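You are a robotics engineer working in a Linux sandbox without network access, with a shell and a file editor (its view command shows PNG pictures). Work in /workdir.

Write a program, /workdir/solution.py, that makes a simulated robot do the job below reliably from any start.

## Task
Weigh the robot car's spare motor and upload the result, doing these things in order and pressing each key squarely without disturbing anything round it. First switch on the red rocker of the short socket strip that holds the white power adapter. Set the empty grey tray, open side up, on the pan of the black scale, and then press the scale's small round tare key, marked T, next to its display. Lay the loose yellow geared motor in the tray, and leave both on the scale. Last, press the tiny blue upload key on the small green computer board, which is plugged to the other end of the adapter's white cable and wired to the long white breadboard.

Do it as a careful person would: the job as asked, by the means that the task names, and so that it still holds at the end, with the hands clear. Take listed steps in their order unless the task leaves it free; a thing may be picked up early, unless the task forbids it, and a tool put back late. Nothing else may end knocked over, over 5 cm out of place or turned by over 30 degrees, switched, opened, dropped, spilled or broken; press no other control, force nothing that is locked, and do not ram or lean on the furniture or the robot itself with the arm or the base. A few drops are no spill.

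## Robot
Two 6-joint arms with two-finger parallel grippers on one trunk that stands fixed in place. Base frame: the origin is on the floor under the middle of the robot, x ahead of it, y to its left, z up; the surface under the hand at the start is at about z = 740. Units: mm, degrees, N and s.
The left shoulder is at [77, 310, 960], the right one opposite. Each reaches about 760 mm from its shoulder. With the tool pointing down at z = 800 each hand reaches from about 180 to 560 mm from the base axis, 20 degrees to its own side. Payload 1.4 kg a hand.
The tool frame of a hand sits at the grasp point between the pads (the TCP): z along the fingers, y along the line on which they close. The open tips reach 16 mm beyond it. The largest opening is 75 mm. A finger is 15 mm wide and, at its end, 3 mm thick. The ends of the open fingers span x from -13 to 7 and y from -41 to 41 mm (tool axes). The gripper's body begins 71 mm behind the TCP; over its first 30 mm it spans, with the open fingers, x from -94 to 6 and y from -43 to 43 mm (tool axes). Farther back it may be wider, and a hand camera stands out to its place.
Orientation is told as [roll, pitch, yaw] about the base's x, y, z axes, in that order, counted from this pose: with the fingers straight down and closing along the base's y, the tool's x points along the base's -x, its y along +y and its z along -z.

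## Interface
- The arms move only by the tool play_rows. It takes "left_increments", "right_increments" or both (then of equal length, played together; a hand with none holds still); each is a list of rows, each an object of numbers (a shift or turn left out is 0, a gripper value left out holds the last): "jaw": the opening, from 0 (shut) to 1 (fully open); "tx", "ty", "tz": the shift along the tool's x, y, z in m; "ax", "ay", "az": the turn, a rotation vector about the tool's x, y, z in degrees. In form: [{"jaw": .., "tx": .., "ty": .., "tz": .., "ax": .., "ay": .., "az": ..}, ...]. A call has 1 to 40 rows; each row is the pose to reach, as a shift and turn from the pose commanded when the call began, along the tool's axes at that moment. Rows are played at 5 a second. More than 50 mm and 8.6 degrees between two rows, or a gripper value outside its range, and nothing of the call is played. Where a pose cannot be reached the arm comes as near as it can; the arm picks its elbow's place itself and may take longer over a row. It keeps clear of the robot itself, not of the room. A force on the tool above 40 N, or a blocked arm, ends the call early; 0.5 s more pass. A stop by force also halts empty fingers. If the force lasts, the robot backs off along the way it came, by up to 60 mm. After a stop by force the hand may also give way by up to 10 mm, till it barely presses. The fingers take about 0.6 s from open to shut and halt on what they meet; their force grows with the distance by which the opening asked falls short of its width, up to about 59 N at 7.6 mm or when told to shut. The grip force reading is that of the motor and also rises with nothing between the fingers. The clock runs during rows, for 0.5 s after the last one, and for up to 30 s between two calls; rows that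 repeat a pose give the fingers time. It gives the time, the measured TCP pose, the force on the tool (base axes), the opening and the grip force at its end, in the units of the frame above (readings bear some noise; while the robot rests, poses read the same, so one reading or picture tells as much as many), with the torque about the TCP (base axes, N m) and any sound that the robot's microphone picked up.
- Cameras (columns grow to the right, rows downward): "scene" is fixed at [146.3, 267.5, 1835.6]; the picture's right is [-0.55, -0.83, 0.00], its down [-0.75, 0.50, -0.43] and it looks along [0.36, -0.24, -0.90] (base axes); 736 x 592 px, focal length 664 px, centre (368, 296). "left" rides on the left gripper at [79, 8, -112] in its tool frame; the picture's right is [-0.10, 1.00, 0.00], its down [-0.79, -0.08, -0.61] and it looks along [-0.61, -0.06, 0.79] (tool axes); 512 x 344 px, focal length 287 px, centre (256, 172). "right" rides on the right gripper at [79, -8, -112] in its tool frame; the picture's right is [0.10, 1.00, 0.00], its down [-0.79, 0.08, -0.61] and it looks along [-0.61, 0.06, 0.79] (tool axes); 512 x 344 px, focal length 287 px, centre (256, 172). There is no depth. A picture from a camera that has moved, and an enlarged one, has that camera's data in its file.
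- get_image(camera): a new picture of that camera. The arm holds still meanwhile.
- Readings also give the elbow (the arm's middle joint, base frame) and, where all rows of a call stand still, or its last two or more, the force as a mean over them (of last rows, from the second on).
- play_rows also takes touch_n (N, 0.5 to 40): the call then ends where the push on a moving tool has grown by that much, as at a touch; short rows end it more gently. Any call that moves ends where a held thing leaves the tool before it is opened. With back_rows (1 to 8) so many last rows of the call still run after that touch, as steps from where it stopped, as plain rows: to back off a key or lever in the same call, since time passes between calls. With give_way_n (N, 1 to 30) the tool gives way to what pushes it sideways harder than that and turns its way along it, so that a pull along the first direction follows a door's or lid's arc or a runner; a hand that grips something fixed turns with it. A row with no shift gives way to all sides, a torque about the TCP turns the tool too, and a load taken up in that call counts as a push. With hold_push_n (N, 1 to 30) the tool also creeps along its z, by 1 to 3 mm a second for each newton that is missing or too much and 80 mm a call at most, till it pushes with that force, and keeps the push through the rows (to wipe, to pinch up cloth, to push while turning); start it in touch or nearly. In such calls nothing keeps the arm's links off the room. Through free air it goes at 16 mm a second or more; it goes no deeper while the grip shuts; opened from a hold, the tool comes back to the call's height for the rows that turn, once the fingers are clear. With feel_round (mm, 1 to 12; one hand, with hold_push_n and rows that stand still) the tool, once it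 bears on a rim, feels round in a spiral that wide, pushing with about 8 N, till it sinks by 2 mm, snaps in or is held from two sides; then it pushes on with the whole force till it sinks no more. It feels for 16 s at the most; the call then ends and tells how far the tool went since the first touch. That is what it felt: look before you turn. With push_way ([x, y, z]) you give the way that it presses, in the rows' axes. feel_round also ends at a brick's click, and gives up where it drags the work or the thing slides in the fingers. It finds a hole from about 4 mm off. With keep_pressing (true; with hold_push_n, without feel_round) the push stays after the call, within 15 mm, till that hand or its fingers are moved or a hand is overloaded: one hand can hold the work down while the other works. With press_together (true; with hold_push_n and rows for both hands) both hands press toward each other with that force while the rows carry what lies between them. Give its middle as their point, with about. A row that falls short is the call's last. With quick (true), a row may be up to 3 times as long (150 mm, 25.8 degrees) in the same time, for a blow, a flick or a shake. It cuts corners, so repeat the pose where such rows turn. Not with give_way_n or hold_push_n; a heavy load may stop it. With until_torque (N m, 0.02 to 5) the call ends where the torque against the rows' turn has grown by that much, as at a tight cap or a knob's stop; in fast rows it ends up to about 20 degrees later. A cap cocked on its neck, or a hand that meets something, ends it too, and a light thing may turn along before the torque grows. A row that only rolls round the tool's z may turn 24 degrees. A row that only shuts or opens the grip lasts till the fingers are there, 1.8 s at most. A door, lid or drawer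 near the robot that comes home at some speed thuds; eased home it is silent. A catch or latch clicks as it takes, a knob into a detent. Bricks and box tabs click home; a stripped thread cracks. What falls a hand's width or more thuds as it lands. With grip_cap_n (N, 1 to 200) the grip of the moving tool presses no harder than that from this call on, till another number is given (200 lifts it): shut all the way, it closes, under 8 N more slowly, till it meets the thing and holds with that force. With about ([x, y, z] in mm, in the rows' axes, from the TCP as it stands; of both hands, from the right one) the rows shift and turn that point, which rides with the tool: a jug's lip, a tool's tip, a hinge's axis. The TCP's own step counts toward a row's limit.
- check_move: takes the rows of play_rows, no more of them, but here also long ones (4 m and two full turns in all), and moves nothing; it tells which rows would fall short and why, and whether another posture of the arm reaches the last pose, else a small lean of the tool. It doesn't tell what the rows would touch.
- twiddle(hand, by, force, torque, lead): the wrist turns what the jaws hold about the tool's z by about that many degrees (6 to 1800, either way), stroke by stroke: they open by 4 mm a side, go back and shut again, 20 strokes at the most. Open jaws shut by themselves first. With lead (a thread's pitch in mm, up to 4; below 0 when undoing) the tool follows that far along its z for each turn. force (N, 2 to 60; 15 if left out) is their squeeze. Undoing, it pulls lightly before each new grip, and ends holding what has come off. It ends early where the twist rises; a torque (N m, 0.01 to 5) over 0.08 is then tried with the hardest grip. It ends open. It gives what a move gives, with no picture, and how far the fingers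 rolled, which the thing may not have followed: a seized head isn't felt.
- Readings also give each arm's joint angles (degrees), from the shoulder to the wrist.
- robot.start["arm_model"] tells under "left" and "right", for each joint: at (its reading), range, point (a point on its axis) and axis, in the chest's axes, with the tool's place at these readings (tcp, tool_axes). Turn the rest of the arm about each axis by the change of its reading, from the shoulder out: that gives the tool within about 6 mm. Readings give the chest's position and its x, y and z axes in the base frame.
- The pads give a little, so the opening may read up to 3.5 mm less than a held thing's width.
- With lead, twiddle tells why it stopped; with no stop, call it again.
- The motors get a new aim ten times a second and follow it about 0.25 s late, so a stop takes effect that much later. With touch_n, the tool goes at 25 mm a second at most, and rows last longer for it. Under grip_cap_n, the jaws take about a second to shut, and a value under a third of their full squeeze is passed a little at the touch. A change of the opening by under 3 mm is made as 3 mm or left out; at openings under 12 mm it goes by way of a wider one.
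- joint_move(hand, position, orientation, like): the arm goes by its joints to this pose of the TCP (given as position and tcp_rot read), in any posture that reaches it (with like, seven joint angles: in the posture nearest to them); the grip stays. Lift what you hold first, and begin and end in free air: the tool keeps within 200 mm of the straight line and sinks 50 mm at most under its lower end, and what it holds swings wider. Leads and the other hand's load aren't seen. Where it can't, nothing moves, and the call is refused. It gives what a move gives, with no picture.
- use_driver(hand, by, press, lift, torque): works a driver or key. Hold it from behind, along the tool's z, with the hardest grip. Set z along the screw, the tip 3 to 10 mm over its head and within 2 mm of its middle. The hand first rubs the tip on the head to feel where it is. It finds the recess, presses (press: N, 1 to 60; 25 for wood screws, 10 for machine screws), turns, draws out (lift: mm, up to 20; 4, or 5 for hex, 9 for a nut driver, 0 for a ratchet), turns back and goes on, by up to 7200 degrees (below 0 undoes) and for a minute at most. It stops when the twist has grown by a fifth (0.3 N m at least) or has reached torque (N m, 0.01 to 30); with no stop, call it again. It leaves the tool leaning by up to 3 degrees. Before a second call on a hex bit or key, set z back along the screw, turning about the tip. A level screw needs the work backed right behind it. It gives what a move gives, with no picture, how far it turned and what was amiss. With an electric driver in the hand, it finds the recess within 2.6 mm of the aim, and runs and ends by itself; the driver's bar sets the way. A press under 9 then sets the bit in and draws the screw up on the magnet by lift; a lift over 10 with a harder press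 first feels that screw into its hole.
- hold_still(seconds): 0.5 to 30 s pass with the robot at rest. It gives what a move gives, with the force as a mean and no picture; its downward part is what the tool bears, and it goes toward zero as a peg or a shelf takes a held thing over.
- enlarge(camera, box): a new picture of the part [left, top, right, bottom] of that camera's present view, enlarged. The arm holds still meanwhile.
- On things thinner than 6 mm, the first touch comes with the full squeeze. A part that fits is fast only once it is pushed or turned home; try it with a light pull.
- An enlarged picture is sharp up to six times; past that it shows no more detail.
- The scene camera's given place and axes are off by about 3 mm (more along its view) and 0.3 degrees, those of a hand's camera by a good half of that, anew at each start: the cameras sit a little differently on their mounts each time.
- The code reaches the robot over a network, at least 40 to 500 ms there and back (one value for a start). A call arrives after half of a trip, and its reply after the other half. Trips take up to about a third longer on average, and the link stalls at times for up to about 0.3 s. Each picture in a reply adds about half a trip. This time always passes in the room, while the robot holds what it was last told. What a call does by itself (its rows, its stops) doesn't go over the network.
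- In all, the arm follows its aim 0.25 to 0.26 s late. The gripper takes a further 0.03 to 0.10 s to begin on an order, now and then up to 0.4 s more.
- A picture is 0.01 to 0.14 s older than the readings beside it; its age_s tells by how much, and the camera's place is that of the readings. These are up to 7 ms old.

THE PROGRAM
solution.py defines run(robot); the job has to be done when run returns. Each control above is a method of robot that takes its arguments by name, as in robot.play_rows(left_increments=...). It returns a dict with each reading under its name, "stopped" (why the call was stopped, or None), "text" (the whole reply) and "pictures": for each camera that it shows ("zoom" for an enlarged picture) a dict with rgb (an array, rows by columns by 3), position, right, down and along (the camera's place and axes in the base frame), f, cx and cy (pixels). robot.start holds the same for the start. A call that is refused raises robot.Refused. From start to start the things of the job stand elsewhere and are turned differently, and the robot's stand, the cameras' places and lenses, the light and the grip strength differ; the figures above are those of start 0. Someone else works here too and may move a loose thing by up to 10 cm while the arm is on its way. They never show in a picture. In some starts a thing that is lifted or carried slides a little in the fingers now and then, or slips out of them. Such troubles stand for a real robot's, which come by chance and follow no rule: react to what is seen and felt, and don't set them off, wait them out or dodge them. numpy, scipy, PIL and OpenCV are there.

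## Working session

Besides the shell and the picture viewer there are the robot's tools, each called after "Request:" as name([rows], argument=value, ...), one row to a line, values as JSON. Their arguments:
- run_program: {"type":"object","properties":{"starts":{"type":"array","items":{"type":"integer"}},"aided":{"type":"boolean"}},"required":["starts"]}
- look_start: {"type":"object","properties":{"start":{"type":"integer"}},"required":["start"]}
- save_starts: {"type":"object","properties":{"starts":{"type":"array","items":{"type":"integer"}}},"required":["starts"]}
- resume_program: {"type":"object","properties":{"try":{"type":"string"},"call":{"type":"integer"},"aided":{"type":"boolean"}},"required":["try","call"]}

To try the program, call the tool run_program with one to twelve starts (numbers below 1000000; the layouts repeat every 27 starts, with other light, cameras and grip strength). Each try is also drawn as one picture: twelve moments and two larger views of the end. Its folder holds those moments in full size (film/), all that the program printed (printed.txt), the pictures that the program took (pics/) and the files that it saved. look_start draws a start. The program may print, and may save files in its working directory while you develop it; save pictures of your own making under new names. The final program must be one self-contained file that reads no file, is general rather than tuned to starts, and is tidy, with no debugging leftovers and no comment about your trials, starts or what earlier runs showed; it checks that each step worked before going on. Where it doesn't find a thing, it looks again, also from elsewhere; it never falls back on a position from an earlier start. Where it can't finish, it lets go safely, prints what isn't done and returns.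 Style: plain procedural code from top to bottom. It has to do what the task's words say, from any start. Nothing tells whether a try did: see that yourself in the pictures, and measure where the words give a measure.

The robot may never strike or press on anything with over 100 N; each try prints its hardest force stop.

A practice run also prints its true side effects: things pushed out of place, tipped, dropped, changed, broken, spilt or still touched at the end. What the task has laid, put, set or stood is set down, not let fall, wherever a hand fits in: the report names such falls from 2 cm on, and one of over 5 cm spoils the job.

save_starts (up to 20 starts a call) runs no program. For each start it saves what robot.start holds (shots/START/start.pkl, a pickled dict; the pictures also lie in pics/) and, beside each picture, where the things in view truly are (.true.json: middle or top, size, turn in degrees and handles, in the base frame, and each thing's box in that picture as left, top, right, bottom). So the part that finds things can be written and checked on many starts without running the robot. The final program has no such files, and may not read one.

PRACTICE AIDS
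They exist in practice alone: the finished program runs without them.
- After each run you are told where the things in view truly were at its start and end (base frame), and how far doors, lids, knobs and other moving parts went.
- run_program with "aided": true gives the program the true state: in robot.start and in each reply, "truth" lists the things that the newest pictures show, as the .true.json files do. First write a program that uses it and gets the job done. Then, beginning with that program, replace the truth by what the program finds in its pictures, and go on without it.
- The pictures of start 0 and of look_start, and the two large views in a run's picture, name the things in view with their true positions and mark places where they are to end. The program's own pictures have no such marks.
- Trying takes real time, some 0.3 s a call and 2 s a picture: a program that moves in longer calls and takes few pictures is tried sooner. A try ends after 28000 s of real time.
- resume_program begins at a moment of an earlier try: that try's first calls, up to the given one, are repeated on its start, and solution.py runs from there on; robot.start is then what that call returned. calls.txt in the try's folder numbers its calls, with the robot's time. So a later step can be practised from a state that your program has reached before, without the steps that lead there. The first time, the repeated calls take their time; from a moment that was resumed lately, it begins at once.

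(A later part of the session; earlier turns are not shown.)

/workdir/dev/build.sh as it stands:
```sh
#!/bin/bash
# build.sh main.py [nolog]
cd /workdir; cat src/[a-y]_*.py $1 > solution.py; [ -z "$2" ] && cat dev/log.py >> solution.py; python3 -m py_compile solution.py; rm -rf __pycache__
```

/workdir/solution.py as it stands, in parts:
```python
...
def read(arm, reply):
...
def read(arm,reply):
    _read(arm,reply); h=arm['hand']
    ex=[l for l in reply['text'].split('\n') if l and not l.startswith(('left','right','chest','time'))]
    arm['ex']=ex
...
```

```bash
cd /workdir; cat src/c_find.py
```

```text
# ---------------------------------------------------------------- finding the things in a picture

def rocker_candidates(pic, centre, half):
    """Small red patches on a light housing."""
    colour, places, seen = top_view(pic, upright(*centre[:2], BEZEL_Z + 6, 0), half, max(half) / 350)
    light = 0.55 * table_level(colour, seen)
    found = []
    for frame, length, width, _ in blobs(ndimage.binary_closing(redness(colour) > 0.25) & seen, places, 120, 600):
        round_it = colour_at(pic, frame, outline(BEZEL + 16, 0, 10)[0])
        share = np.mean((round_it[:, 1] > light) & (redness(round_it) < 0.1))
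        if 14 < length < 31 and 8 < width < 26 and share > 0.6:
            found.append((share, frame))
    return [frame for _, frame in sorted(found, key=lambda item: -item[0])]


def fit_rocker(pic, near):
    """The bezel's frame and whether the I end is down, from a close picture."""
    colour, places, seen = top_view(pic, upright(*near[:2], BEZEL_Z, 0), 55, 0.25)
    red = redness(colour) > 0.3
    body = ndimage.binary_opening(seen & (red | (colour[..., 1] < 0.45 * table_level(colour, seen))), iterations=4)
    for frame, _, _, cells in blobs(ndimage.binary_fill_holes(body), places, 300, 1000):
        if red[cells].mean() < 0.2:
            continue
        frame, good = fit_edges(pic, -pic['colour'].max(-1), frame, lambda eye: outline(BEZEL, 0.5, 30),
                                (3.0, 2.0, 1.0, 0.6), BEZEL_Z)
        sides = np.sort(good.reshape(4, -1).mean(1))
        if sides[0] < 0.06 or sides[2] < 0.6:
            continue
        face = (from_frame(frame, 7 * UP), frame[1])
        colour, places, seen = top_view(pic, face, (9.0, 4.4), 0.1)
        spots = into_frame(face, places)
        marks = [spots[seen & (redness(colour) < 0.2) & (colour[..., 1] > 1.5 * np.median(colour[..., 1]))
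                       & (spots[..., 0] * end > 1)] for end in (1, -1)]
        if min(len(mark) for mark in marks) < 150:
            continue
        bar, ring = sorted(marks, key=lambda mark: mark[:, 1].std())
        eye = into_frame(face, pic['position'])
        bar_is_down = (bar[:, 1].mean() - ring[:, 1].mean()) * eye[1] > 0
        return (frame[0], frame[1] @ turn(UP, 0 if bar[0, 0] > 0 else 180)), bar_is_down
    return None, None


def display_glow(colour):
    """High on the scale's pale green display, low on its black glass even where that shines."""
    return colour[..., 1] + 5 * (2 * colour[..., 1] - colour[..., 0] - colour[..., 2])


def fit_scale(pic, centre, half):
    """The scale's frame, from its display and the dark pan on one side of it."""
    colour, places, seen = top_view(pic, upright(*centre[:2], SCALE_Z, 0), half, max(half) / 350)
    level = table_level(colour, seen)
    pale = seen & (greenness(colour) > 0.04) & (yellowness(colour) < 0.1) & (colour[..., 1] > 0.55 * level)
    pale = ndimage.binary_fill_holes(ndimage.binary_closing(pale, iterations=2))
    for frame, length, width, _ in blobs(ndimage.binary_opening(pale, iterations=2), places, 800, 2200):
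        if not (48 < length < 76 and 18 < width < 36):
            continue
        beside = np.c_[np.linspace(-60, 60, 25), np.full(25, 34.0), np.zeros(25)]
        ahead, behind = (colour_at(pic, frame, beside * [1, side, 1])[:, 1] for side in (1, -1))
        if np.percentile(ahead, 30) > np.percentile(behind, 30):
            frame = (frame[0], frame[1] @ turn(UP, 180))
        size = 2 * int(3 * pic['f'] / np.linalg.norm(frame[0] - pic['position'])) + 1
        glow = cv2.morphologyEx(display_glow(pic['colour']), cv2.MORPH_CLOSE, np.ones((size, size), np.uint8))
        last = 1.0 if 'opening' in pic else 2.5
        frame, good = fit_edges(pic, glow, frame, lambda eye: outline(DISPLAY, 2, 20), (5.0, 2.5, last), SCALE_Z)
        if good.mean() > 0.6:
            return frame
    return None


def shows_zero(pic, scale):
    """Whether the display's text is as short as one digit and the unit, from a close picture."""
    grey = top_view(pic, scale, DISPLAY / 2 - 4, 0.25)[0][..., 1]
    inked = np.flatnonzero((grey < np.percentile(grey, [3, 85]).mean()).sum(1) > 8)
    return len(inked) > 0 and np.ptp(inked) * 0.25 < 33


def off_scale(scale, place):
    """The level way from the nearest point of the scale's top to a place."""
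    local = into_frame(scale, place)[:2] - SCALE_MIDDLE[:2]
    return scale[1][:, :2] @ (local - np.clip(local, -SCALE_SIZE / 2, SCALE_SIZE / 2))


def hide_scale(pic, bare, scale):
    """A scene picture in which all that still looks like the bare scale is painted like the table."""
    level = table_level(*top_view(pic, scale, 250, 5.0)[::2])
    changed = np.abs(cv2.blur(pic['colour'] - bare['colour'], (2, 2))).max(-1) > 0.1 * level
    rim = outline(SCALE_SIZE + 10, 0, 2)[0] + SCALE_MIDDLE
    corners = project(pic, from_frame(scale, np.vstack([rim, rim + (TABLE_Z - SCALE_Z) * UP]))).astype(np.int32)
    hidden = cv2.fillConvexPoly(np.zeros(changed.shape, np.uint8), cv2.convexHull(corners), 1) > 0
    hidden &= ~ndimage.binary_fill_holes(ndimage.binary_closing(changed, iterations=3))
    return dict(pic, colour=np.where(hidden[..., None], level, pic['colour']).astype(np.float32))


def match_tray(pic, centre, half, yaws=range(0, 180, 4)):
    """The best place for a blue-grey rectangle of the tray's size with the lighter table round it, or None."""
    step = 2.5
    colour, places, seen = top_view(pic, upright(*centre + 12 * UP, 0), half, step)
    grey = colour[..., 1] / table_level(colour, seen)
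    like = seen & (grey > 0.33) & (grey < 0.76) & (np.abs(cv2.blur(blueness(colour), (3, 3)) - 0.07) < 0.05)
    shade = np.where(seen, np.log(np.clip(grey, 0.45, 0.9)), 0).astype(np.float32)
    spots = np.stack(np.meshgrid(*[np.arange(-48, 49) * step] * 2, [0.0], indexing='ij'), -1)[:, :, 0]

    def mean_over(image, part):
        total, known = (cv2.filter2D(layer.astype(np.float32), -1, part / part.sum(), borderType=cv2.BORDER_CONSTANT)
                        for layer in (image, seen))
        return total / np.maximum(known, 0.4)

    best, slant = (0.2, None), (centre - pic['position']) / (pic['position'] - centre)[2]
    for yaw in yaws:
        size = TRAY[:2] + TRAY[2] * np.abs(slant @ turn(UP, yaw))[:2]
        beyond = (np.abs(spots @ turn(UP, yaw))[..., :2] - size / 2).max(-1)
        contrast = mean_over(shade, (beyond > 0) & (beyond < 12)) - mean_over(shade, (beyond < 0) & (beyond > -12))
        score = contrast * np.minimum(mean_over(like, beyond < -16) / 0.7, 1)
        cell = np.unravel_index(score.argmax(), score.shape)
        if score[cell] > best[0]:
            best = (score[cell], upright(*places[cell] - 12 * UP, yaw))
    return best[1]


def tray_model(eye):
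    points, outward = outline(TRAY - WALL, 9, 30)
    return points + TRAY[2] * UP, outward


def rim_strength(profiles, blur, step):
    """High where a strip is lighter than what lies beside it and the tray's blue ends: a shadow's edge has no blue."""
    def at_edge(values, side):
        return ndimage.shift(values, (0, -side * WALL / 2 / step), order=1, mode='nearest')

    light = falling(profiles[..., 0], blur, step)
    blue = falling(ndimage.uniform_filter1d(profiles[..., 1], 5, 0), 3.0, step)
    strip = np.maximum(-at_edge(light, -1), 0) + np.maximum(at_edge(light, 1), 0)
    return (strip + 0.02) * np.clip(at_edge(blue, 1) / 0.006, 0.1, 1.5)


def fit_tray(pic, frame):
    """The share of the tray's rim that is found where it should be seen, and the tray's frame."""
    floor = np.percentile(colour_at(pic, frame, outline(TRAY / 3, 0, 9)[0])[:, 1], 70)
    red, green, blue = cv2.split(np.log(cv2.GaussianBlur(pic['colour'], (0, 0), 0.9) + 10))
    image = cv2.merge([np.minimum(green, np.float32(np.log(1.15 * floor + 10))), blue - red])
    frame, good = fit_edges(pic, image, frame, tray_model, (30.0, 22.0, 14.0, 8.0, 5.0), frame[0][2], rim_strength)
    shown = in_view(pic, project(pic, from_frame(frame, tray_model(UP)[0])))
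    enough = np.sum(good.reshape(4, -1).sum(1) > 3) >= 3
    return good.sum() / max(shown.sum(), 1) if enough else 0.0, frame


def detail(pic, frame, x):
    """How much the picture changes in its calmest direction, round a point on a frame's x axis."""
    grey = top_view(pic, (from_frame(frame, [x, 0, 0]), frame[1]), (8, 13), 1.0)[0][..., 1]
    return np.linalg.svd(np.reshape(np.gradient(np.log(grey + 10)), (2, -1)), compute_uv=False)[1]


def motor_candidates(pic, centre, half):
    """Yellow patches of the gearbox's size with the can at one end, the freest first."""
    colour, places, seen = top_view(pic, upright(*centre + 14 * UP, 0), half, max(half) / 350)
    yellow = ndimage.binary_opening(seen & (yellowness(colour) > 0.4), iterations=2)
    found = []
    for frame, length, width, _ in blobs(yellow, places, 550, 2000):
        if not (36 < length < 72 and 14 < width < 38 and length > 1.35 * width):
            continue
        round_it = colour_at(pic, frame, outline((108, 56), 0, 15)[0] - 9 * UP)[:, 1]
        ahead, behind = (detail(pic, frame, side * (length / 2 + 11)) for side in (1, -1))
        if ahead > behind:
            frame = (frame[0], frame[1] @ turn(UP, 180))
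        found.append((np.mean(np.abs(np.diff(round_it)) < 0.08 * table_level(colour, seen)),
                      (from_frame(frame, [-8, 0, -14]), frame[1])))
    return [frame for calm, frame in sorted(found, key=lambda item: -item[0]) if calm > 0.5]


def motor_model(eye):
    points, outward = outline(GEARBOX, 4, 20)
    points = silhouette(points + [GEARBOX_X, 0, 0], outward, GEARBOX[2], eye)
    points[:20] = np.c_[np.full(20, NECK_X), np.linspace(-3, 3, 20), np.full(20, GEARBOX[2] - 0.3)]
    return points, outward


def fit_motor(pic, frame):
    """The motor's frame, from the outline of its yellow part."""
    frame, good = fit_edges(pic, yellowness(pic['colour']), frame, motor_model, (16.0, 8.0, 4.0, 2.0, 1.5), frame[0][2])
    return frame if good.mean() > 0.55 and good[:40].sum() > 8 else None


def board_candidates(pic, centre, half):
    """Places that are rich in the green of a circuit board, the richest first."""
    step = 2.0
    colour, places, seen = top_view(pic, upright(*centre[:2], BOARD_Z + 4, 0), half, step)
    green = seen & (greenness(colour) > 0.07) & (redness(colour) < -0.01)
    green = ndimage.gaussian_filter(green.astype(float), 18 / step)
    peaks = (green == ndimage.maximum_filter(green, int(60 / step))) & (green > 0.02)
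    return list(places[peaks][np.argsort(-green[peaks])])


def fit_board(pic, near):
    """The board's frame, from its gold mounting rings and the blue key beside one of them."""
    step = 0.2
    colour, places, seen = top_view(pic, upright(*near[:2], BOARD_Z, 0), 80, step)
    radius = np.hypot(*np.mgrid[-20:21, -20:21]) * step
    band, rest = (radius > 1.5) & (radius < 2.5), (radius < 0.9) | ((radius > 3.2) & (radius < 4))
    gold = np.clip(yellowness(colour) / 0.35, 0, 1) * (redness(colour) > -0.03)
    score = cv2.filter2D(gold, -1, band / band.sum() - rest / rest.sum())
    cells = np.argwhere((score == ndimage.maximum_filter(score, 21)) & (score > 0.3))
    rings = np.array([places[tuple(cell)] for cell in cells]).reshape(-1, 3)
    blue = ndimage.binary_opening(seen & (blueness(colour) > 0.35), radius < 1.6)
    best = (0.0, None)
    for key_frame, _, _, _ in blobs(blue, places, 12, 110):
        key = project(pic, key_frame[0])
        for first in rings[np.linalg.norm(rings - key_frame[0], axis=1) < 24]:
            for other, model in ((ring, model) for ring in rings for model in RINGS[1:3]):
                stretch = np.linalg.norm(other - first) / np.linalg.norm(model)
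                frame = (first, turn(UP, bearing(other - first) - bearing(model)))
                middle = UPLOAD_KEY - 3.8 * UP
                off = np.linalg.norm(np.cross(from_frame(frame, middle) - pic['position'], pixel_ray(pic, key)))
                if not 0.8 < stretch < 1.25 or off > 4:
                    continue
                gaps = np.linalg.norm(from_frame(frame, RINGS * stretch)[:, None] - rings, axis=2)
                matched = gaps.min(1) < 9
                points = np.vstack([RINGS[matched], middle])
                pixels = np.vstack([project(pic, rings[gaps.argmin(1)[matched]]), key])
                weights = np.repeat(np.r_[np.ones(matched.sum()), 0.3], 2)[:, None]
                frame, misfit = fit_frame(pic, frame, np.repeat(points, 2, 0), np.repeat(pixels, 2, 0),
                                          np.tile(np.eye(2), (len(points), 1)) * weights, 0.4, BOARD_Z)
                close = np.linalg.norm(misfit.reshape(-1, 2), axis=1) < 0.6
                merit = close.sum() - np.abs(misfit).mean()
                if close[-1] and close.sum() >= (4 if 'opening' in pic else 3) and merit > best[0]:
                    best = (merit, frame)
    return best[1]


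def fit_fingertip(pic, corner, across):
    """The line of sight to a fingertip that stands dark against the table near the given point, or None."""
    along = unit(corner - pic['position'])
    outward = unit(np.cross(along, across)) * np.sign(np.cross(along, across) @ -pic['down'])
    colour, places, _ = top_view(pic, (corner, np.c_[np.cross(outward, along), outward, along]), 7, 0.05)
    grey = colour[..., 1]
    dark, light = np.percentile(grey[:, :10], 10), np.percentile(grey[:, -20:], 50)
    finger = grey < np.hypot(dark, light) / 2 ** 0.5
    widths = finger.sum(0)
    if light < 1.4 * dark or widths[-20:].any() or not widths[:10].all():
        return None
    end = np.flatnonzero(widths > 16)[-1]
    middle = int(np.flatnonzero(finger[:, end - 10]).mean())
    return unit(places[middle, end] - pic['position']) if 30 < widths[end - 10] < 90 else None
```

```bash
cd /workdir; cat src/d_arm.py src/e_press.py
```

```text
# ---------------------------------------------------------------- the arms
# A pose is a frame at the fingers' end.  arm['error'] is the shift and the turn that make the pose as read
# into the pose as last seen against the things.

def forward(arm, joints):
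    """The TCP's frame at these joint angles, and a point on and the direction of each joint's axis."""
    model, axes, origin, points, spins = arm['model'], np.eye(3), CHEST, [], []
    for index, angle in zip(JOINTS, joints):
        points.append(origin + axes @ model['point'][index])
        spins.append(axes @ model['axis'][index])
        axes = axes @ turn(model['axis'][index], angle - model['at'][index])
        origin = points[-1] - axes @ model['point'][index]
    return (origin + axes @ model['tcp'], axes @ np.transpose(model['tool_axes'])), np.array(points), np.array(spins)


def shoulder(arm):
    return CHEST + arm['model']['point'][0]


def heading(arm, place):
    return bearing(place - shoulder(arm))


def radial(arm, place):
    return unit((place - shoulder(arm)) * [1, 1, 0])


def inverse(arm, tcp, seed=None):
    """The joint angles for a frame of the TCP, elbow up, or None."""
    low, high = np.array(arm['model']['range'])[JOINTS].T
    low[2] = 18
    if seed is None:
        pan = heading(arm, tcp[0])
        roll = wrap(bearing(-tcp[1][:, 0]) - pan)
        pan_sign, roll_sign = (np.sign(arm['model']['axis'][index][2]) for index in (0, 6))
        seed = [pan * pan_sign, 45, 70, 60, 90, roll * roll_sign]
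    joints = np.clip(seed, low, high)
    for _ in range(40):
        (origin, axes), points, spins = forward(arm, joints)
        error = np.r_[tcp[0] - origin, 200 * np.radians(rotation_vector(tcp[1] @ axes.T))]
        if np.linalg.norm(error) < 0.005:
            return joints
        jacobian = np.c_[np.cross(spins, origin - points), 200 * spins].T
        step = np.degrees(np.linalg.solve(jacobian.T @ jacobian + 4 * np.eye(6), jacobian.T @ error))
        joints = np.clip(joints + step * min(1.0, 15 / np.abs(step).max()), low, high)
    return None


def tcp_for(arm, pose):
    shift, twist = arm['error']
    axes = rotation(-twist) @ pose[1]
    return pose[0] - shift - axes @ arm['tip'], axes


def pose_of(arm):
    shift, twist = arm['error']
    return from_frame(arm['tcp'], arm['tip']) + shift, rotation(twist) @ arm['tcp'][1]


def reach(arm, pose, seed=None):
    joints = inverse(arm, tcp_for(arm, pose), seed)
    if joints is None:
        raise Trouble('a place is out of the %s arm\'s reach' % arm['hand'])
    return joints


def posture(arm, pose, bend=36):
    """Joint angles for a pose with the wrist off its stops and the elbow bent by more than an angle, or None.

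    The straighter the elbow, the more the arm shakes and the falser it reads.
    """
    joints = inverse(arm, tcp_for(arm, pose))
    return joints if joints is not None and joints[2] > bend and abs(joints[3]) < 85 and abs(joints[5]) < 112 else None


def read(arm, reply):
    hand = arm['hand']
    axes = Rotation.from_euler('xyz', reply[hand + '_tcp_rot'], degrees=True).as_matrix() @ DOWN
    arm['tcp'] = (np.array(reply[hand + '_position']), axes)
    joints = np.array(reply[hand + '_joint angles'])[JOINTS]
    exact = inverse(arm, arm['tcp'], joints)
    arm.update(joints=joints if exact is None else exact, opening=reply[hand + '_opening'], reply=reply)


def make_arm(robot, hand):
    arm = dict(robot=robot, hand=hand, model=robot.start['arm_model'][hand], tip=TIP, white=np.ones(3),
               error=np.zeros((2, 3)), calibrated=False, holding=False, tries=0)
    read(arm, robot.start)
    pic = robot.start['pictures'][hand]
    arm['lens'] = {name: pic[name] @ arm['tcp'][1] for name in ('right', 'down', 'along')}
    arm['lens'].update(f=pic['f'], cx=pic['cx'], cy=pic['cy'], position=into_frame(arm['tcp'], pic['position']))
    arm['aim'] = arm['joints']
    return arm


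def arrive(arm, reply, aim):
    read(arm, reply)
    arm['aim'] = arm['joints'] if reply['stopped'] else aim
    if reply['stopped']:
        raise Trouble('the %s arm was stopped: %s' % (arm['hand'], reply['stopped']))


def play(arm, aims, jaw=None):
    """Play one row for each set of joint angles."""
    start, rows = forward(arm, arm['aim'])[0], []
    for aim in aims:
        origin, axes = forward(arm, aim)[0]
        numbers = np.r_[into_frame(start, origin) / 1000, rotation_vector(start[1].T @ axes)]
        rows.append(dict(zip(('tx', 'ty', 'tz', 'ax', 'ay', 'az'), numbers.tolist())))
        if jaw is not None:
            rows[-1]['jaw'] = float(jaw) / 75
    arrive(arm, arm['robot'].play_rows(**{arm['hand'] + '_increments': rows}), aims[-1])


def follow(arm, path, jaw=None):
    """Go through joint angles, the aim of each joint leading it by as much as its friction holds it back."""
    before, lead, aims = arm['joints'], arm['aim'] - arm['joints'], []
    low, high = np.minimum(lead, -PLAY), np.maximum(lead, PLAY)
    for joints in path:
        lead = np.clip(lead + 6 * (joints - before), low, high)
        aims.append(joints + lead)
        before = joints
    for first in range(0, len(aims), 40):
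        play(arm, aims[first:first + 40], jaw)


def line(start, end, step):
    """Frames from one to another, easing in and out, at most about a step apart."""
    spin = rotation_vector(end[1] @ start[1].T)
    count = int(1.6 * max(np.linalg.norm(end[0] - start[0]) / step, np.linalg.norm(spin) / min(6, step / 4))) + 1
    shares = (1 - np.cos(np.linspace(0, np.pi, count + 1)[1:])) / 2
    return [(start[0] + share * (end[0] - start[0]), rotation(share * spin) @ start[1]) for share in shares]


def glide(arm, pose, step=25.0, jaw=None):
    """Move the fingers' end straight to a pose."""
    path = [arm['joints']]
    for between in line(pose_of(arm), pose, step):
        path.append(reach(arm, between, path[-1]))
    follow(arm, path[1:], jaw)


def levers(arm, joints):
    """How the fingers' end moves with each joint, in mm a degree."""
    tcp, points, spins = forward(arm, joints)
    return np.radians(np.cross(spins, from_frame(tcp, arm['tip']) - points))


def creep(arm, place, step):
    """A step down the plumb line through a place; tells how far the fingers sank.

    The wrist alone makes the sideways part: the big joints stick.
    """
    tip, axes = pose_of(arm)
    joints = reach(arm, (tip - step * UP, axes), arm['joints'])
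    joints[3:5] += np.linalg.solve(levers(arm, joints)[3:5, :2].T, 0.7 * (place - tip)[:2])
    follow(arm, [(arm['joints'] + joints) / 2, joints])
    return tip[2] - pose_of(arm)[0][2]


def swing(arm, place, step):
    """A step down by the shoulder alone, on the arc that leads to a place; tells how far the fingers sank.

    The wrist first puts them on that arc.  Friction keeps the other joints still, so this is more exact than creeping.
    """
    for nudge in range(8):
        way, ways = place - pose_of(arm)[0], levers(arm, arm['joints'])
        turns = np.linalg.solve(ways[[1, 3, 4]].T, way)
        miss = np.linalg.norm((way - ways[1] * way[2] / ways[1, 2])[:2])
        if way[2] > -4.5 or miss < max(0.5 + 0.05 * nudge, -way[2] / 12):
            break
        follow(arm, [arm['joints'] + np.r_[0, 0, 0, 0.7 * turns[1:], 0]])
    height, drop = pose_of(arm)[0][2], np.eye(6)[1] * -step / ways[1, 2]
    follow(arm, [arm['joints'] + drop / 2, arm['joints'] + drop])
    return height - pose_of(arm)[0][2]


def above(arm, place):
    return pose_of(arm)[0][2] - place[2]


def lower(arm, place, lowest, stepper=creep):
    """Step down toward a place and on, till a thing holds the hand up or clicks (True) or it is at its lowest."""
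    short, free_lead = 0.0, arm['aim'] - arm['joints']
    while short < (5.0 if above(arm, place) < CLOSE else 10.0) and not heard(arm, 'click'):
        if pose_of(arm)[0][2] < lowest + 1:
            return False
        step = np.clip(above(arm, place) / 3, 2.0, 6.0)
        short = max(0.0, short + 0.75 * min(step, 3.0) - max(stepper(arm, place, step), 0.0))
        if short == 0:
            free_lead = arm['aim'] - arm['joints']
    arm['touch'] = arm['joints'] + free_lead
    return True


def heard(arm, sound):
    return any(line.startswith('heard') and sound in line for line in arm['reply']['text'].splitlines())


def set_jaw(arm, opening):
    play(arm, [arm['aim']] * 2, opening)


def rest(arm, seconds):
    read(arm, arm['robot'].hold_still(seconds=seconds))


def travel(arm, pose):
    """Swing by the joints to a pose high above the table."""
    joints = reach(arm, pose)
    origin, axes = forward(arm, joints)[0]
    angles = Rotation.from_matrix(axes @ DOWN).as_euler('xyz', degrees=True)
    reply = arm['robot'].joint_move(hand=arm['hand'], position=origin.tolist(), orientation=angles.tolist(),
                                    like=np.insert(joints, 2, 0).tolist())
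    arrive(arm, reply, joints)


def raised(arm, pose, height):
    """A pose this far above another, drawn back toward the shoulder and leant outward as far as the arm needs."""
    inward = -radial(arm, pose[0])
    for effort in range(24):
        for lean in range(min(effort, 8) + 1):
            place = pose[0] + height * UP + 12 * (effort - lean) * inward
            axes = turn(np.cross(UP, inward), 4 * lean) @ pose[1]
            joints = inverse(arm, tcp_for(arm, (place, axes)))
            if joints is not None and joints[2] > 46 and joints[3] < 83:
                return place, axes
    raise Trouble('a place is out of the %s arm\'s reach' % arm['hand'])


def aloft(arm, pose):
    return raised(arm, pose, max(0.0, TABLE_Z + 175 - pose[0][2]))


def withdraw(arm):
    """Lift the hand clear of everything on the table, at first straight up."""
    tip, axes = pose_of(arm)
    if tip[2] < TABLE_Z + 60:
        glide(arm, raised(arm, (tip, axes), TABLE_Z + 75 - tip[2]), 12.0)
    if tip[2] < TABLE_Z + 150:
        glide(arm, aloft(arm, (tip, axes)))


def go_over(arm, pose):
    withdraw(arm)
    travel(arm, aloft(arm, pose))


def park(arm):
    """Put the arm out to its side, out of the scene camera's way."""
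    place = np.array([270.0, SIDE[arm['hand']] * 450, 1000])
    if np.linalg.norm(arm['tcp'][0] - place) > 60:
        withdraw(arm)
        travel(arm, (place + arm['error'][0], rotation(arm['error'][1]) @ DOWN))


def nearest(arms, place):
    return min(arms, key=lambda arm: np.linalg.norm(shoulder(arm) - place))


# ---------------------------------------------------------------- looking

def zoom(robot, camera, view, centre, radius):
    """An enlarged picture of a ball's worth of a camera's view."""
    size = 2 * np.array([view['cx'], view['cy']])
    half = size / size[1] * view['f'] * radius / ((centre - view['position']) @ view['along'])
    half = np.clip(half, size / 12, size / 2)
    middle = np.clip(project(view, centre), half, size - half)
    box = np.round(np.r_[middle - half, middle + half]).astype(int)
    return dict(robot.enlarge(camera=camera, box=box.tolist())['pictures']['zoom'])


def hand_picture(arm, centre=None, radius=None):
    """A picture from the hand, enlarged round a place if one is given, its camera set right by the arm's error."""
    robot, pose = arm['robot'], pose_of(arm)
    view = dict(arm['lens'], position=from_frame(pose, arm['lens']['position'] - arm['tip']))
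    view.update({name: pose[1] @ view[name] for name in ('right', 'down', 'along')})
    if centre is None:
        pic = dict(robot.get_image(camera=arm['hand'])['pictures'][arm['hand']])
    else:
        pic = zoom(robot, arm['hand'], view, centre, radius)
    shift, twist = arm['error'][0], rotation(arm['error'][1])
    pic.update({name: twist @ pic[name] for name in ('right', 'down', 'along')})
    pic['position'] = pose[0] + twist @ (pic['position'] + shift - pose[0])
    pic.update(colour=balanced(pic['rgb'], arm['white']), opening=arm['opening'], slack=(25.0, 6.0), owner=arm)
    return pic


def sight(arm, frame, fit, middle=None, radius=None):
    """Look at a thing whose frame is known and set the arm's error by it.

    fit(pic, frame) finds the frame in a picture of a ball, whose middle is given in that frame.
    Returns how far this moves the estimate of the fingers' end, or None if the thing isn't there.
    """
    rest(arm, 0.7)
    seen = fit(hand_picture(arm, None if middle is None else from_frame(frame, middle), radius), frame)
    if seen is None:
        return None
    tip, fix = pose_of(arm)[0], frame[1] @ seen[1].T
    change = from_frame(frame, into_frame(seen, tip)) - tip
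    error = np.array([arm['error'][0] + change, rotation_vector(fix @ rotation(arm['error'][1]))])
    if np.linalg.norm(error[0]) > 55 or np.linalg.norm(error[1]) > 14:
        return None
    arm['error'] = error
    return np.linalg.norm(change)


def calibrate(arm, spots):
    """Over bare table, learn the hand camera's white and where it sees the fingers' end."""
    for spot in spots:
        axes = turn(UP, heading(arm, spot)) @ DOWN
        pose = (spot + 75 * UP + 45 * axes[:, 0], axes)
        if posture(arm, pose) is None:
            continue
        go_over(arm, pose)
        glide(arm, pose, jaw=45)
        rest(arm, 0.6)
        corners = [from_frame(arm['tcp'], (CORNER + [0, arm['opening'] / 2, 0]) * [1, side, 1]) for side in (1, -1)]
        pic = hand_picture(arm, np.mean(corners, 0), 24)
        rays = [fit_fingertip(pic, corner, arm['tcp'][1][:, 1]) for corner in corners]
        if rays[0] is not None and rays[1] is not None:
            ranges = np.linalg.lstsq(np.c_[rays[0], -rays[1]], corners[0] - corners[1], rcond=None)[0]
            shift = (pic['position'] + ranges @ rays / 2 - np.mean(corners, 0)) @ arm['tcp'][1]
            if np.linalg.norm(shift) < 12:
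                table = np.median(pic['rgb'][:len(pic['rgb']) // 4].reshape(-1, 3), 0)
                arm.update(tip=TIP + shift, white=table / table[1], calibrated=True)
                return
    raise Trouble('the %s hand camera found no bare table to see its fingers against' % arm['hand'])


def scene_picture(scene, centre=None, radius=None):
    """A new picture from the scene camera, enlarged round a place if one is given."""
    if centre is None:
        pic = dict(scene['robot'].get_image(camera='scene')['pictures']['scene'])
    else:
        pic = zoom(scene['robot'], 'scene', scene['view'], centre, radius)
    pic.update(colour=balanced(pic['rgb'], scene['white']), slack=(0.1, 0.1), owner=scene)
    return pic


def enlarged(pic, centre, radius):
    """A closer picture from the camera that took a picture."""
    return (hand_picture if 'opening' in pic else scene_picture)(pic['owner'], centre, radius)


def make_scene(robot):
    view = dict(robot.start['pictures']['scene'])
    view['colour'] = view['rgb'].astype(np.float32)
    colour, _, seen = top_view(view, upright(*BENCH, 0), 250, 4.0)
    table = np.median(colour[seen & (colour[..., 1] > 0.72 * table_level(colour, seen)) & (colour.max(-1) < 245)], 0)
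    return dict(robot=robot, view=view, white=table / table[1], scale=None)


def free_room(pic):
    """Places on the table and how far each is from the nearest thing or edge."""
    step = 3.0
    colour, places, seen = top_view(pic, upright(*BENCH, 0), BENCH_HALF, step)
    grey = colour[..., 1]
    bare = seen & (grey > 0.68 * table_level(colour, seen)) & (np.ptp(colour, axis=-1) < 0.1 * grey)
    bare &= np.abs(grey - ndimage.median_filter(grey, 7)) < 0.08 * grey
    return places.reshape(-1, 3), step * ndimage.distance_transform_edt(np.pad(bare, 1))[1:-1, 1:-1].ravel()


def bare_spots(arm, pic):
    """A few wide bare places on the table that are handy for an arm, the best first."""
    places, room = free_room(pic)
    away = np.abs(np.linalg.norm((places - shoulder(arm))[:, :2], axis=1) - 370)
    merit = np.minimum(room, 80) - 0.3 * away - np.maximum(320 - places[:, 0], 0)
    spots = []
    for _ in range(6):
        spots.append(places[merit.argmax()])
        merit[np.linalg.norm(places - spots[-1], axis=1) < 50] = -np.inf
    return spots


# ---------------------------------------------------------------- pressing keys

def press_axes(arm, key):
    """The steepest tool that reaches a key with ease: pointing outward, the long edges of its end level."""
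    for tilt in range(0, 58, 2):
        axes = turn(UP, heading(arm, key)) @ turn([0, -1, 0], tilt) @ turn(UP, 90) @ DOWN
        if posture(arm, (key + 20 * UP, axes), 56) is not None:
            return axes
    raise Trouble('a key is out of the %s arm\'s reach' % arm['hand'])


def over(key, axes, height):
    """The pose that holds the lowest edge of the fingers' end this far above a key."""
    return key + height * UP + np.clip(4 * axes[2, 1], -1, 1) * TIP_EDGE * axes[:, 1], axes


def aim_at(arm, frame, spot, fit, middle, radius):
    """Bring the shut fingers over a spot of a thing, till two looks agree on where they are."""
    key = from_frame(frame, spot)
    axes = press_axes(arm, key)
    go_over(arm, over(key, axes, 0))
    margin = 25
    for _ in range(8):
        if posture(arm, (key, axes), 52) is None or posture(arm, (key, axes), 66) is not None:
            axes = press_axes(arm, key)
        hover = key + 9 * radial(arm, key) - 7 * axes[:, 0]
        if margin:
            glide(arm, raised(arm, over(hover, axes, 0), 55 + margin / 2.5), jaw=0)
        else:
            glide(arm, over(hover, axes, 48), 15.0)
            glide(arm, over(hover, axes, 30), 6.0)
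        change = sight(arm, frame, fit, middle, radius + margin)
        if change is not None and margin == 0 and change < 5 and np.linalg.norm((pose_of(arm)[0] - hover)[:2]) < 8:
            return
        margin = margin + 25 if change is None else 0
    raise Trouble('the %s hand camera got no steady sight of a key' % arm['hand'])


def push(arm, force):
    """Add a force step by step, up to 8 N, till a key clicks, and then two steps more; tells whether it clicked.

    Each soft joint is wound up by its share of the force, so that the fingers don't skid.
    """
    wind = np.degrees(levers(arm, arm['joints'])) @ force / STIFFNESS
    for _ in range(round(8 / np.linalg.norm(force))):
        if not heard(arm, 'click'):
            play(arm, [arm['aim'] + wind * steps for steps in (0.5, 1)])
    clicked = heard(arm, 'click')
    if clicked:
        play(arm, [arm['aim'] + wind * steps for steps in (0.5, 1, 1.5, 2)])
    return clicked


def press(arm, key, force):
    """Press the key that the fingers are over and lift them off it the way they came; tells whether it clicked."""
    place = over(key, pose_of(arm)[1], 0)[0] + NUDGES[arm['tries']] * radial(arm, key)
    touched = lower(arm, place, key[2] - 7, swing)
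    touch = arm['touch'] if touched else arm['aim']
    clicked = touched and above(arm, key) < CLOSE and push(arm, force)
    rise = np.eye(6)[1] * 40 / levers(arm, arm['joints'])[1, 2]
    play(arm, [*np.linspace(arm['aim'], touch, 4)[1:], *np.linspace(touch, touch + rise, 6)[1:]])
    return clicked
```

```bash
cd /workdir; cat src/f_carry.py src/z_run.py; cat dev/hack_drop.py; cat dev/lg.sh dev/sm.sh
```

```text
# ---------------------------------------------------------------- moving things
# A hold is the hand's pose in the frame of the thing that it grips.

def held_pose(frame, hold, height=0.0):
    return from_frame(frame, hold[0]) + height * UP, frame[1] @ hold[1]


def holds_at(place, yaw, pitches, leans):
    """Holds that close across a direction, either way round, pitched along it and leaning across it; with costs.

    A positive pitch brings the wide side of the fingers down toward the table, a negative one the camera.
    """
    holds = []
    for side, pitch, lean in product((0, 180), pitches, leans):
        axes = turn(UP, yaw + side) @ rotation([lean, 0, 0]) @ rotation([0, pitch, 0]) @ DOWN
        holds.append((max(-pitch / 12, (pitch / 12) ** 2) + abs(lean) / 2.5, (place + abs(lean) / 6 * UP, axes)))
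    return holds


def finger_cost(pic, level, pose, sides, opening):
    """A cost for poses at which a finger would come down close to some other thing."""
    spots = [[x, side * (opening / 2 + y), 0] for side in sides for x in (-12, 0, 12) for y in (2, 12)]
    colour = colour_at(pic, (pose[0] + 8 * UP, pose[1]), spots)
    return 6 * np.mean((colour[:, 1] < 0.45 * level) | (yellowness(colour) > 0.3))


def usable(arm, pose, bend):
    """Whether the arm reaches a pose and the hand keeps off the robot's stand there, both truly and as it is read."""
    bulk = np.vstack([from_frame(pose, BULK), from_frame(tcp_for(arm, pose), BULK + TIP)])
    return not np.any((bulk[:, 0] < STAND_X) & (bulk[:, 2] < STAND_Z)) and posture(arm, pose, bend) is not None


def carry_frames(start, goal, spin, clearance, shares):
    """A thing's frames on the straight way to above a goal, level and at the height that clearance(place) gives."""
    places = start[0] + np.outer(shares, goal[0] - start[0])
    return [upright(*place[:2], clearance(place), bearing(start[1][:, 0]) + share * spin)
            for place, share in zip(places, shares)]


def plan_move(arm, start, holds, goals, clearance):
    """The cheapest hold and goal for which the whole way is usable, and the thing's turn on the way.

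    After repeated failures the holds' costs are shuffled, so that another one gets a try.
    """
    options = []
    shuffle = 2 * max(arm['tries'] - 2, 0) * np.random.default_rng(arm['tries']).random(len(holds))
    for (hold_cost, hold), extra in zip(holds, shuffle):
        grasp = held_pose(start, hold)
        if not (usable(arm, grasp, 36) and usable(arm, held_pose(start, hold, 45), 36)):
            continue
        for goal_cost, goal in goals:
            place = held_pose(goal, hold)
            headings = [heading(arm, pose[0]) for pose in (grasp, place)]
            rolls = wrap(np.array([bearing(pose[1][:, 1]) - 90 for pose in (grasp, place)]) - headings)
            rough = headings[1] + rolls[1] - headings[0] - rolls[0]
            spin = rough + wrap(bearing(goal[1][:, 0]) - bearing(start[1][:, 0]) - rough)
            if abs(rolls[1]) < 115:
                cost = hold_cost + extra + goal_cost + abs(spin) / 150 + (abs(rolls[0]) > 100)
                options.append((cost, hold, goal, spin))
    for bend in (46, 36):
        for _, hold, goal, spin in sorted(options, key=lambda option: option[0]):
            way = carry_frames(start, goal, spin, clearance, np.linspace(1, 0, 9)) + [goal]
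            if all(usable(arm, held_pose(frame, hold), bend) for frame in way):
                return hold, goal, spin
    raise Trouble('the %s arm has no way to take a thing to its place' % arm['hand'])


def viewpoint(axes, centre, distance, slant):
    """The pose from which the hand camera sees a place at a distance and at an angle to the fingers."""
    return centre - axes @ (LENS - TIP + distance * turn([0, -1, 0], slant)[:, 2]), axes


def approach(arm, view, jaw, frame, fit, middle, radius):
    """Look at a thing from a viewpoint, or from farther back, till a look agrees with what was known before."""
    axes, centre, distance, slant = view
    misses = 0
    for _ in range(6):
        glide(arm, raised(arm, viewpoint(axes, centre, distance + 35 * misses, slant), 0), jaw=jaw)
        change = sight(arm, frame, fit, middle, radius + 30 * misses)
        if change is not None and change < 5:
            return
        misses += change is None
        if misses > 2:
            break
    raise Trouble('the %s hand camera does not find a thing where it was seen' % arm['hand'])


def sight_scale(arm, scale):
    """Set the arm's error near the pan by a look at the display."""
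    view = (turn(UP, heading(arm, scale[0]) + 70) @ DOWN, scale[0], 215, 18)
    go_over(arm, viewpoint(*view))
    approach(arm, view, 0, scale, refit_scale, np.zeros(3), 55)
    arm['error at scale'] = arm['error']


def grip(arm, grasp, opening, least, most):
    """Come down round a thing and shut the fingers on a width between two bounds."""
    glide(arm, (grasp[0] + 45 * UP, grasp[1]), 18.0, opening)
    glide(arm, (grasp[0] + 28 * UP, grasp[1]), 8.0)
    if lower(arm, grasp[0], grasp[0][2]):
        play(arm, [arm['touch']])
        if above(arm, grasp[0]) > CLOSE:
            raise Trouble('the fingers came down on something')
    arm['holding'] = True
    set_jaw(arm, 0)
    if not least < arm['opening'] < most:
        set_jaw(arm, opening)
        arm['holding'] = False
        raise Trouble('the fingers did not shut on what was expected')


def carry(arm, start, hold, goal, spin, clearance):
    """Lift what the hand holds and take it to above a goal on the scale."""
    count = int(max(np.linalg.norm(goal[0] - start[0]) / 9, abs(spin) / 3.5)) + 2
    shares = (1 - np.cos(np.linspace(0, np.pi, count + 1))) / 2
    frames, first_error = carry_frames(start, goal, spin, clearance, shares), arm['error']
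    for _ in range(2):
        glide(arm, held_pose(frames[0], hold), 8.0)
    path = [arm['joints']]
    for share, frame in zip(shares[1:], frames[1:]):
        arm['error'] = first_error + share * (arm['error at scale'] - first_error)
        path.append(reach(arm, held_pose(frame, hold), path[-1]))
    for first in range(1, len(path), 12):
        follow(arm, path[first:first + 12])


def set_down(arm, place):
    """Lower what the hand holds till it stands, let go of it and lift the fingers straight out."""
    if lower(arm, place, min(place[2] - 25, TABLE_Z)):
        play(arm, [arm['touch']] * 2)
    for opening in arm['opening'] + np.array([6, 18]):
        set_jaw(arm, min(opening, 75))
    arm['holding'] = False
    glide(arm, (pose_of(arm)[0] + 40 * UP, pose_of(arm)[1]), 8.0)


def let_go(arm):
    """Set down whatever the hand may still hold, right where it is."""
    if arm['holding']:
        rest(arm, 1.0)
        if arm['opening'] > 0.7:
            set_down(arm, pose_of(arm)[0])
        arm['holding'] = False


def move_tray(arm, pic, tray, scale):
    """Take the tray by a wall and set it on the pan, its long side along the scale's front."""
    level, holds = table_level(*top_view(pic, tray, 250, 5.0)[::2]), []
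    for wall, yaw in ((TRAY[0] / 2, 0), (TRAY[1] / 2, 90), (TRAY[0] / 2, 180), (TRAY[1] / 2, 270)):
        for aside in (0, 20, -20):
            for cost, hold in holds_at(turn(UP, yaw) @ [wall - WALL / 2, aside, 6], yaw + 90, range(-24, 13, 12), [0]):
                outer = np.sign(hold[1][:, 1] @ turn(UP, yaw)[:, 0])
                cost += abs(aside) / 8 + finger_cost(pic, level, held_pose(tray, hold), [outer], 30)
                holds.append((cost, hold))
    goals = [(abs(askew) / 8, (from_frame(scale, PAN), scale[1] @ turn(UP, yaw + askew)))
             for yaw in (0, 180) for askew in (0, 10, -10, 20, -20)]

    def clearance(place):
        return SCALE_Z + 18

    sight_scale(arm, scale)
    hold, goal, spin = plan_move(arm, tray, holds, goals, clearance)
    grasp = held_pose(tray, hold)
    centre = tray[0] + 0.7 * grasp[1][:, 1] * ((grasp[0] - tray[0]) @ grasp[1][:, 1])
    views = [(grasp[1], centre, 290, 27), (grasp[1], grasp[0], 196, 24)]
    go_over(arm, viewpoint(*views[0]))
    if tray[0][2] == TABLE_Z:
        for view in views:
            approach(arm, view, 30, tray, refit_tray, 11 * UP, 200)
    grip(arm, grasp, 30, 0.7, 6)
    carry(arm, tray, hold, goal, spin, clearance)
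    set_down(arm, held_pose(goal, hold)[0])


def move_motor(arm, pic, motor, tray):
    """Take the motor by its gearbox and lay it in the tray or, if no one hold serves for that, at a handier place."""
    level = table_level(*top_view(pic, motor, 250, 5.0)[::2])
    holds = [(cost + finger_cost(pic, level, held_pose(motor, hold), [1, -1], 40), hold)
             for cost, hold in holds_at(MOTOR_HOLD, 0, range(-36, 25, 12), range(-24, 25, 12))]
    inward = tray[1][:, 0] * np.sign((shoulder(arm) - tray[0]) @ tray[1][:, 0])
    goals = [(shift / 30, upright(*(tray[0] + shift * inward + 2 * UP), yaw))
             for shift in (0, 12, 22) for yaw in range(0, 360, 15)]
    halfway = bare_spots(arm, pic)[0]
    goals += [(12, upright(*halfway, yaw)) for yaw in range(0, 360, 30)]

    def clearance(place):
        beyond = np.max(np.abs(into_frame(tray, place)[:2]) - TRAY[:2] / 2)
        return np.interp(beyond, [45, 85], [tray[0][2] + TRAY[2] + 16, SCALE_Z + 14])

    arm['error'] = arm['error at scale']
    hold, goal, spin = plan_move(arm, motor, holds, goals, clearance)
    grasp = held_pose(motor, hold)
    view = (grasp[1], motor[0], 205, 26 + 17 * min(grasp[1][2, 0], 0))
    go_over(arm, viewpoint(*view))
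    approach(arm, view, 40, motor, refit_motor, 11 * UP, 55)
    grip(arm, grasp, 40, 14, 27)
    carry(arm, motor, hold, goal, spin, clearance)
    set_down(arm, held_pose(goal, hold)[0])


def refit_rocker(pic, frame):
    return fit_rocker(pic, frame[0])[0]


def refit_scale(pic, frame):
    return fit_scale(pic, frame[0], (90, 90))


def refit_board(pic, frame):
    return fit_board(pic, from_frame(frame, RINGS.mean(0)))


def refit_tray(pic, frame):
    rough = match_tray(pic, frame[0], (160, 160), bearing(frame[1][:, 0]) + np.arange(-12, 13, 3))
    fits = [fit_tray(dict(pic, slack=(15.0, 4.0)), start) for start in (rough, frame) if start is not None]
    share, frame = max(fits, key=lambda fit: fit[0])
    return frame if share > 0.62 else None


def refit_motor(pic, frame):
    for rough in motor_candidates(pic, frame[0], (70, 70)):
        return fit_motor(dict(pic, slack=(10.0, 1.5)), rough) or rough
    return None


# ---------------------------------------------------------------- the job
# Each find_ function looks round a centre in a picture and gives a thing's frame, or None.

def find_rocker(scene, pic, centre, half):
    for rough in rocker_candidates(pic, centre, half)[:4]:
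        frame = refit_rocker(enlarged(pic, rough[0], 60), rough)
        if frame is not None:
            return frame
    return None


def find_scale(scene, pic, centre, half):
    return fit_scale(pic, centre, half)


def find_board(scene, pic, centre, half):
    for near in [near for near in board_candidates(pic, centre, half) if off_scale(scene['scale'], near).any()][:6]:
        frame = fit_board(enlarged(pic, near, 85), near)
        if frame is not None:
            return frame
    return None


def find_tray(scene, pic, centre, half):
    """The tray stands on the table or on the scale, or leans from one to the other."""
    if pic['owner'] is scene:
        pic = hide_scale(pic, scene['bare'], scene['scale'])
    tray = match_tray(pic, centre, half)
    if tray is None:
        return None
    way = off_scale(scene['scale'], tray[0])
    gap = np.linalg.norm(way)
    if gap == 0:
        return match_tray(pic, np.r_[tray[0][:2], SCALE_Z], (130, 130))
    extent = np.abs(way @ tray[1])[:2] @ TRAY[:2] / 2 / gap
    if gap > extent:
        return tray
    slope = (SCALE_Z - TABLE_Z) / (gap + extent)
    tray = match_tray(pic, tray[0] + slope * extent * UP, (130, 130))
    return tray and (tray[0], turn(np.cross(UP, way), np.degrees(slope)) @ tray[1])


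def find_motor(scene, pic, centre, half):
    for motor in motor_candidates(pic, centre, half):
        if not off_scale(scene['scale'], motor[0]).any():
            centre = np.r_[motor[0][:2], SCALE_Z + 2]
            return next(iter(motor_candidates(enlarged(pic, centre, 90), centre, (80, 80))), None)
        return motor
    return None


def ready(arms, pic, place):
    """The arm for a place, with its camera set up."""
    arm = nearest(arms, place)
    if not arm['calibrated']:
        calibrate(arm, bare_spots(arm, pic))
    return arm


def look_down(arms, pic, place):
    """A picture of a place on the table from the nearer hand."""
    arm = ready(arms, pic, place)
    for other in arms:
        if other is not arm:
            park(other)
    go_over(arm, viewpoint(turn(UP, heading(arm, place) + 90) @ DOWN, np.r_[place[:2], TABLE_Z], 340, 20))
    set_jaw(arm, 75)
    rest(arm, 0.7)
    return hand_picture(arm)


def search(arms, pic, name, find, centre, half):
    """A thing's frame.  If the scene picture doesn't show it, the hands look over the table place by place."""
    scene = pic['owner']
    frame = find(scene, pic, centre, half)
    lookouts = [centre + [x * half[0], y * half[1], 0] for y in (-0.6, -0.2, 0.2, 0.6) for x in (-0.5, 0.0, 0.5)]
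    while frame is None and lookouts:
        place = lookouts.pop(0)
        glimpse = find(scene, look_down(arms, pic, place), place, (170, 170))
        if glimpse is not None:
            place = np.r_[glimpse[0][:2], TABLE_Z]
            frame = find(scene, look_down(arms, pic, place), place, (170, 170))
    for arm in arms:
        park(arm)
    if frame is None:
        raise Trouble('the %s was not found' % name)
    return frame


def switch_on(arms, pic):
    rocker = search(arms, pic, 'red rocker', find_rocker, BENCH, BENCH_HALF)
    arm = ready(arms, pic, rocker[0])
    aim_at(arm, rocker, ROCKER_SPOT, refit_rocker, np.zeros(3), 20)
    clicked = press(arm, from_frame(rocker, ROCKER_SPOT), 0.4 * rocker[1][:, 0] - 1.4 * UP)
    rest(arm, 0.6)
    seen, is_on = fit_rocker(hand_picture(arm, rocker[0], 25), rocker[0])
    return clicked if seen is None else is_on


def tare(arm, scene):
    scale = scene['scale']
    aim_at(arm, scale, TARE_KEY, refit_scale, np.array([12.0, 0, 0]), 42)
    clicked = press(arm, from_frame(scale, TARE_KEY), -2.3 * UP)
    park(arm)
    return clicked and shows_zero(scene_picture(scene, scale[0], 50), scale)


def upload(arms, scene, pic):
    if shows_zero(scene_picture(scene, scene['scale'][0], 50), scene['scale']):
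        raise Trouble('the scale shows no weight')
    board = search(arms, pic, 'computer board', find_board, BENCH, BENCH_HALF)
    arm = ready(arms, pic, board[0])
    aim_at(arm, board, UPLOAD_KEY, refit_board, RINGS.mean(0), 48)
    return press(arm, from_frame(board, UPLOAD_KEY), -1.4 * UP)


def survey(arms, scene, done):
    """See how things stand, note their frames in scene and, in done, which steps hold.  Returns the picture."""
    pic = scene_picture(scene)
    scale = search(arms, pic, 'scale', find_scale, BENCH, BENCH_HALF)
    if scene['scale'] is None or np.linalg.norm(scale[0] - scene['scale'][0]) > 8:
        scene.update(scale=scale, bare=pic)
    if done['power']:
        scene['tray'] = search(arms, pic, 'tray', find_tray, WORK, WORK_HALF)
        off_centre = np.linalg.norm(scene['tray'][0] - from_frame(scale, PAN))
        done['tray'] = off_centre < (28 if done['tray'] else 18)
    if done['tare']:
        scene['motor'] = search(arms, pic, 'motor', find_motor, WORK, WORK_HALF)
        corners = into_frame(scene['tray'], from_frame(scene['motor'], outline(MOTOR_SIZE, 3, 2)[0]))
        done['motor'] = np.all(np.abs(corners[:, :2]) < TRAY[:2] / 2 + 3)
        done['tare'] = done['tray'] or done['motor']
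    done['upload'] &= done['tray'] and done['motor']
    return pic


def try_step(arms, scene, pic, step):
    """Try a step; tells whether it is known to be done.  The next survey tells where moved things have got to."""
    if step == 'power':
        return switch_on(arms, pic)
    if step == 'upload':
        return upload(arms, scene, pic)
    arm = ready(arms, pic, scene['scale'][0])
    if step == 'tare':
        return tare(arm, scene)
    if step == 'tray':
        move_tray(arm, pic, scene['tray'], scene['scale'])
    else:
        move_motor(arm, pic, scene['motor'], scene['tray'])
    return False


def clear(arms):
    """Empty the hands and put both arms out of the way."""
    for arm in arms:
        let_go(arm)
        park(arm)


def run(robot):
    arms = [make_arm(robot, hand) for hand in SIDE]
    scene = make_scene(robot)
    done, tries = dict.fromkeys(STEPS, False), dict.fromkeys(STEPS, 0)
    step = 'power'
    while tries[step] <= TRIES:
        try:
            clear(arms)
            pic = survey(arms, scene, done)
            if all(done.values()):
                print('The motor is weighed and the result uploaded.')
                return
            step = next(step for step in STEPS if not done[step])
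            if tries[step] < TRIES:
                for arm in arms:
                    arm['tries'] = tries[step]
                done[step] = try_step(arms, scene, pic, step)
        except (Trouble, robot.Refused, ValueError, IndexError) as trouble:
            print('Trouble:', trouble)
        tries[step] += 1
    print('Not done:', '; '.join(words for step, words in STEPS.items() if not done[step]) or 'the last check')

# ---- dev: let go of things in mid-carry
DROPS={'tray':[DT],'motor':[DM]}
_carry=carry
def carry(arm,start,hold,goal,spin,clearance):
    kind='tray' if arm['opening']<8 else 'motor'
    if not DROPS[kind]: return _carry(arm,start,hold,goal,spin,clearance)
    left=DROPS[kind].pop(0); d=np.linalg.norm((goal[0]-start[0])[:2]); share=max(0.1,1-left/d)
    g=upright(*(start[0]+share*(goal[0]-start[0])),0)
    _carry(arm,start,hold,g,spin*share,clearance)
    set_jaw(arm,arm['opening']+14); arm['holding']=False
    raise Trouble('dev drop')
#!/bin/bash
sed 's/glide\///; s/   */ /g; s/array//g; s/\[ /[/g; s/\/run\/run//; s/\/run//; s/lower\/lower/lower/; s/ o 0.0//; s/\/try_step.* \([0-9]* \[\)\(.*lead\)/ \1\2/' /workdir/runs/$1/log.txt | cut -c1-${2:-170}
#!/bin/bash
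# short summary of a run
/workdir/dev/lg.sh $1 240 | grep "STEP\|sight \|plan\|LOWERED\|TROUBLE\|TIP\|set_jaw/grip\|FOUND ${2:-zzz}" | sed 's/lead \[[^]]*\]//; s/ error \[/ [/; s/tip rel.*//; s/.*set_jaw\/grip.* o /grip /; s/LOWERED/L/; s/ sight/s/; s/(.hold., //; s/[()\x27,]//g' | cut -c1-150 | tr '\n' '|' | sed 's/STEP/\nSTEP/g; s/  */ /g'; echo
```

```bash
cd /workdir; python3 - <<'E'
p='src/c_find.py'; s=open(p).read()
old="    return frame if good.mean() > 0.55 and good[:40].sum() > 8 else None\n"
new="    return frame if good.mean() > 0.55 and min(good[:20].sum(), good[20:40].sum()) > 8 else None\n"
assert old in s
open(p,'w').write(s.replace(old,new))
E
cat dev/hack_search.py; dev/build.sh src/z_run.py; cat dev/hack_search.py >> solution.py; sed 's/DT/110/; s/DM/70/' dev/hack_drop.py >> solution.py; python3 -m py_compile solution.py; rm -rf __pycache__; cat dev/t51.py | head -50
```

```text
# ---- dev: the scene camera fails once for each thing
BLIND={'scale':1,'red rocker':1,'tray':1,'motor':1,'computer board':1}
_s2=search
def search(arms,pic,name,find,*a):
    def f(scene,p,*b):
        if p['owner'] is scene and BLIND[name]>0:
            BLIND[name]-=1; log('  BLIND',name); return None
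        return find(scene,p,*b)
    return _s2(arms,pic,name,f,*a)
exec(open('/workdir/dev/off.py').read())
from util import save
data=[(n,reprep(p),c,h) for n,p,c,h in pickle.load(open('/tmp/motors.pkl','rb')) if p['cam']!='scene']
for d in ('036_start121','036_start85'):
    for i,p in enumerate(pics(d)):
        if p['cam']!='scene' and 'frame' in p and abs(p['opening']-40)<2: data.append((d[9:]+':%d'%i,p,p['frame'][0],(70,70)))
def model(size):
    def m(eye):
        points, outward = outline(size, 4, 20)
        points = silhouette(points + [GEARBOX_X, 0, 0], outward, size[2], eye)
        points[:20] = np.c_[np.full(20, NECK_X), np.linspace(-3, 3, 20), np.full(20, size[2] - 0.3)]
        return points, outward
    return m
U=[]
for n,p,c,h in data:
    cs=motor_candidates(p,c,h)
    if not cs: continue
    out=[]
    for size in (GEARBOX,GEARBOX[[0,2,1]]):
        f,good=fit_edges(dict(p,slack=(10.,1.5)),yellowness(p['colour']),cs[0],model(size),(16.,8.,4.,2.,1.5),c[2])
        out.append((f[0][2]-c[2],good.reshape(4,-1).sum(1),good.mean()>0.55 and good[:40].sum()>8))
    if n.startswith(('121','85')) and (n.startswith('85') or int(n[4:])<80) or abs(out[1][0])<abs(out[0][0])+5 or not out[0][2]: print(n,*('%.0f %s %s |'%o for o in out))
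    else: U.append((out[0][0],out[1][0]))
print(np.percentile(U,[0,10,50,90,100],axis=0).T)
```

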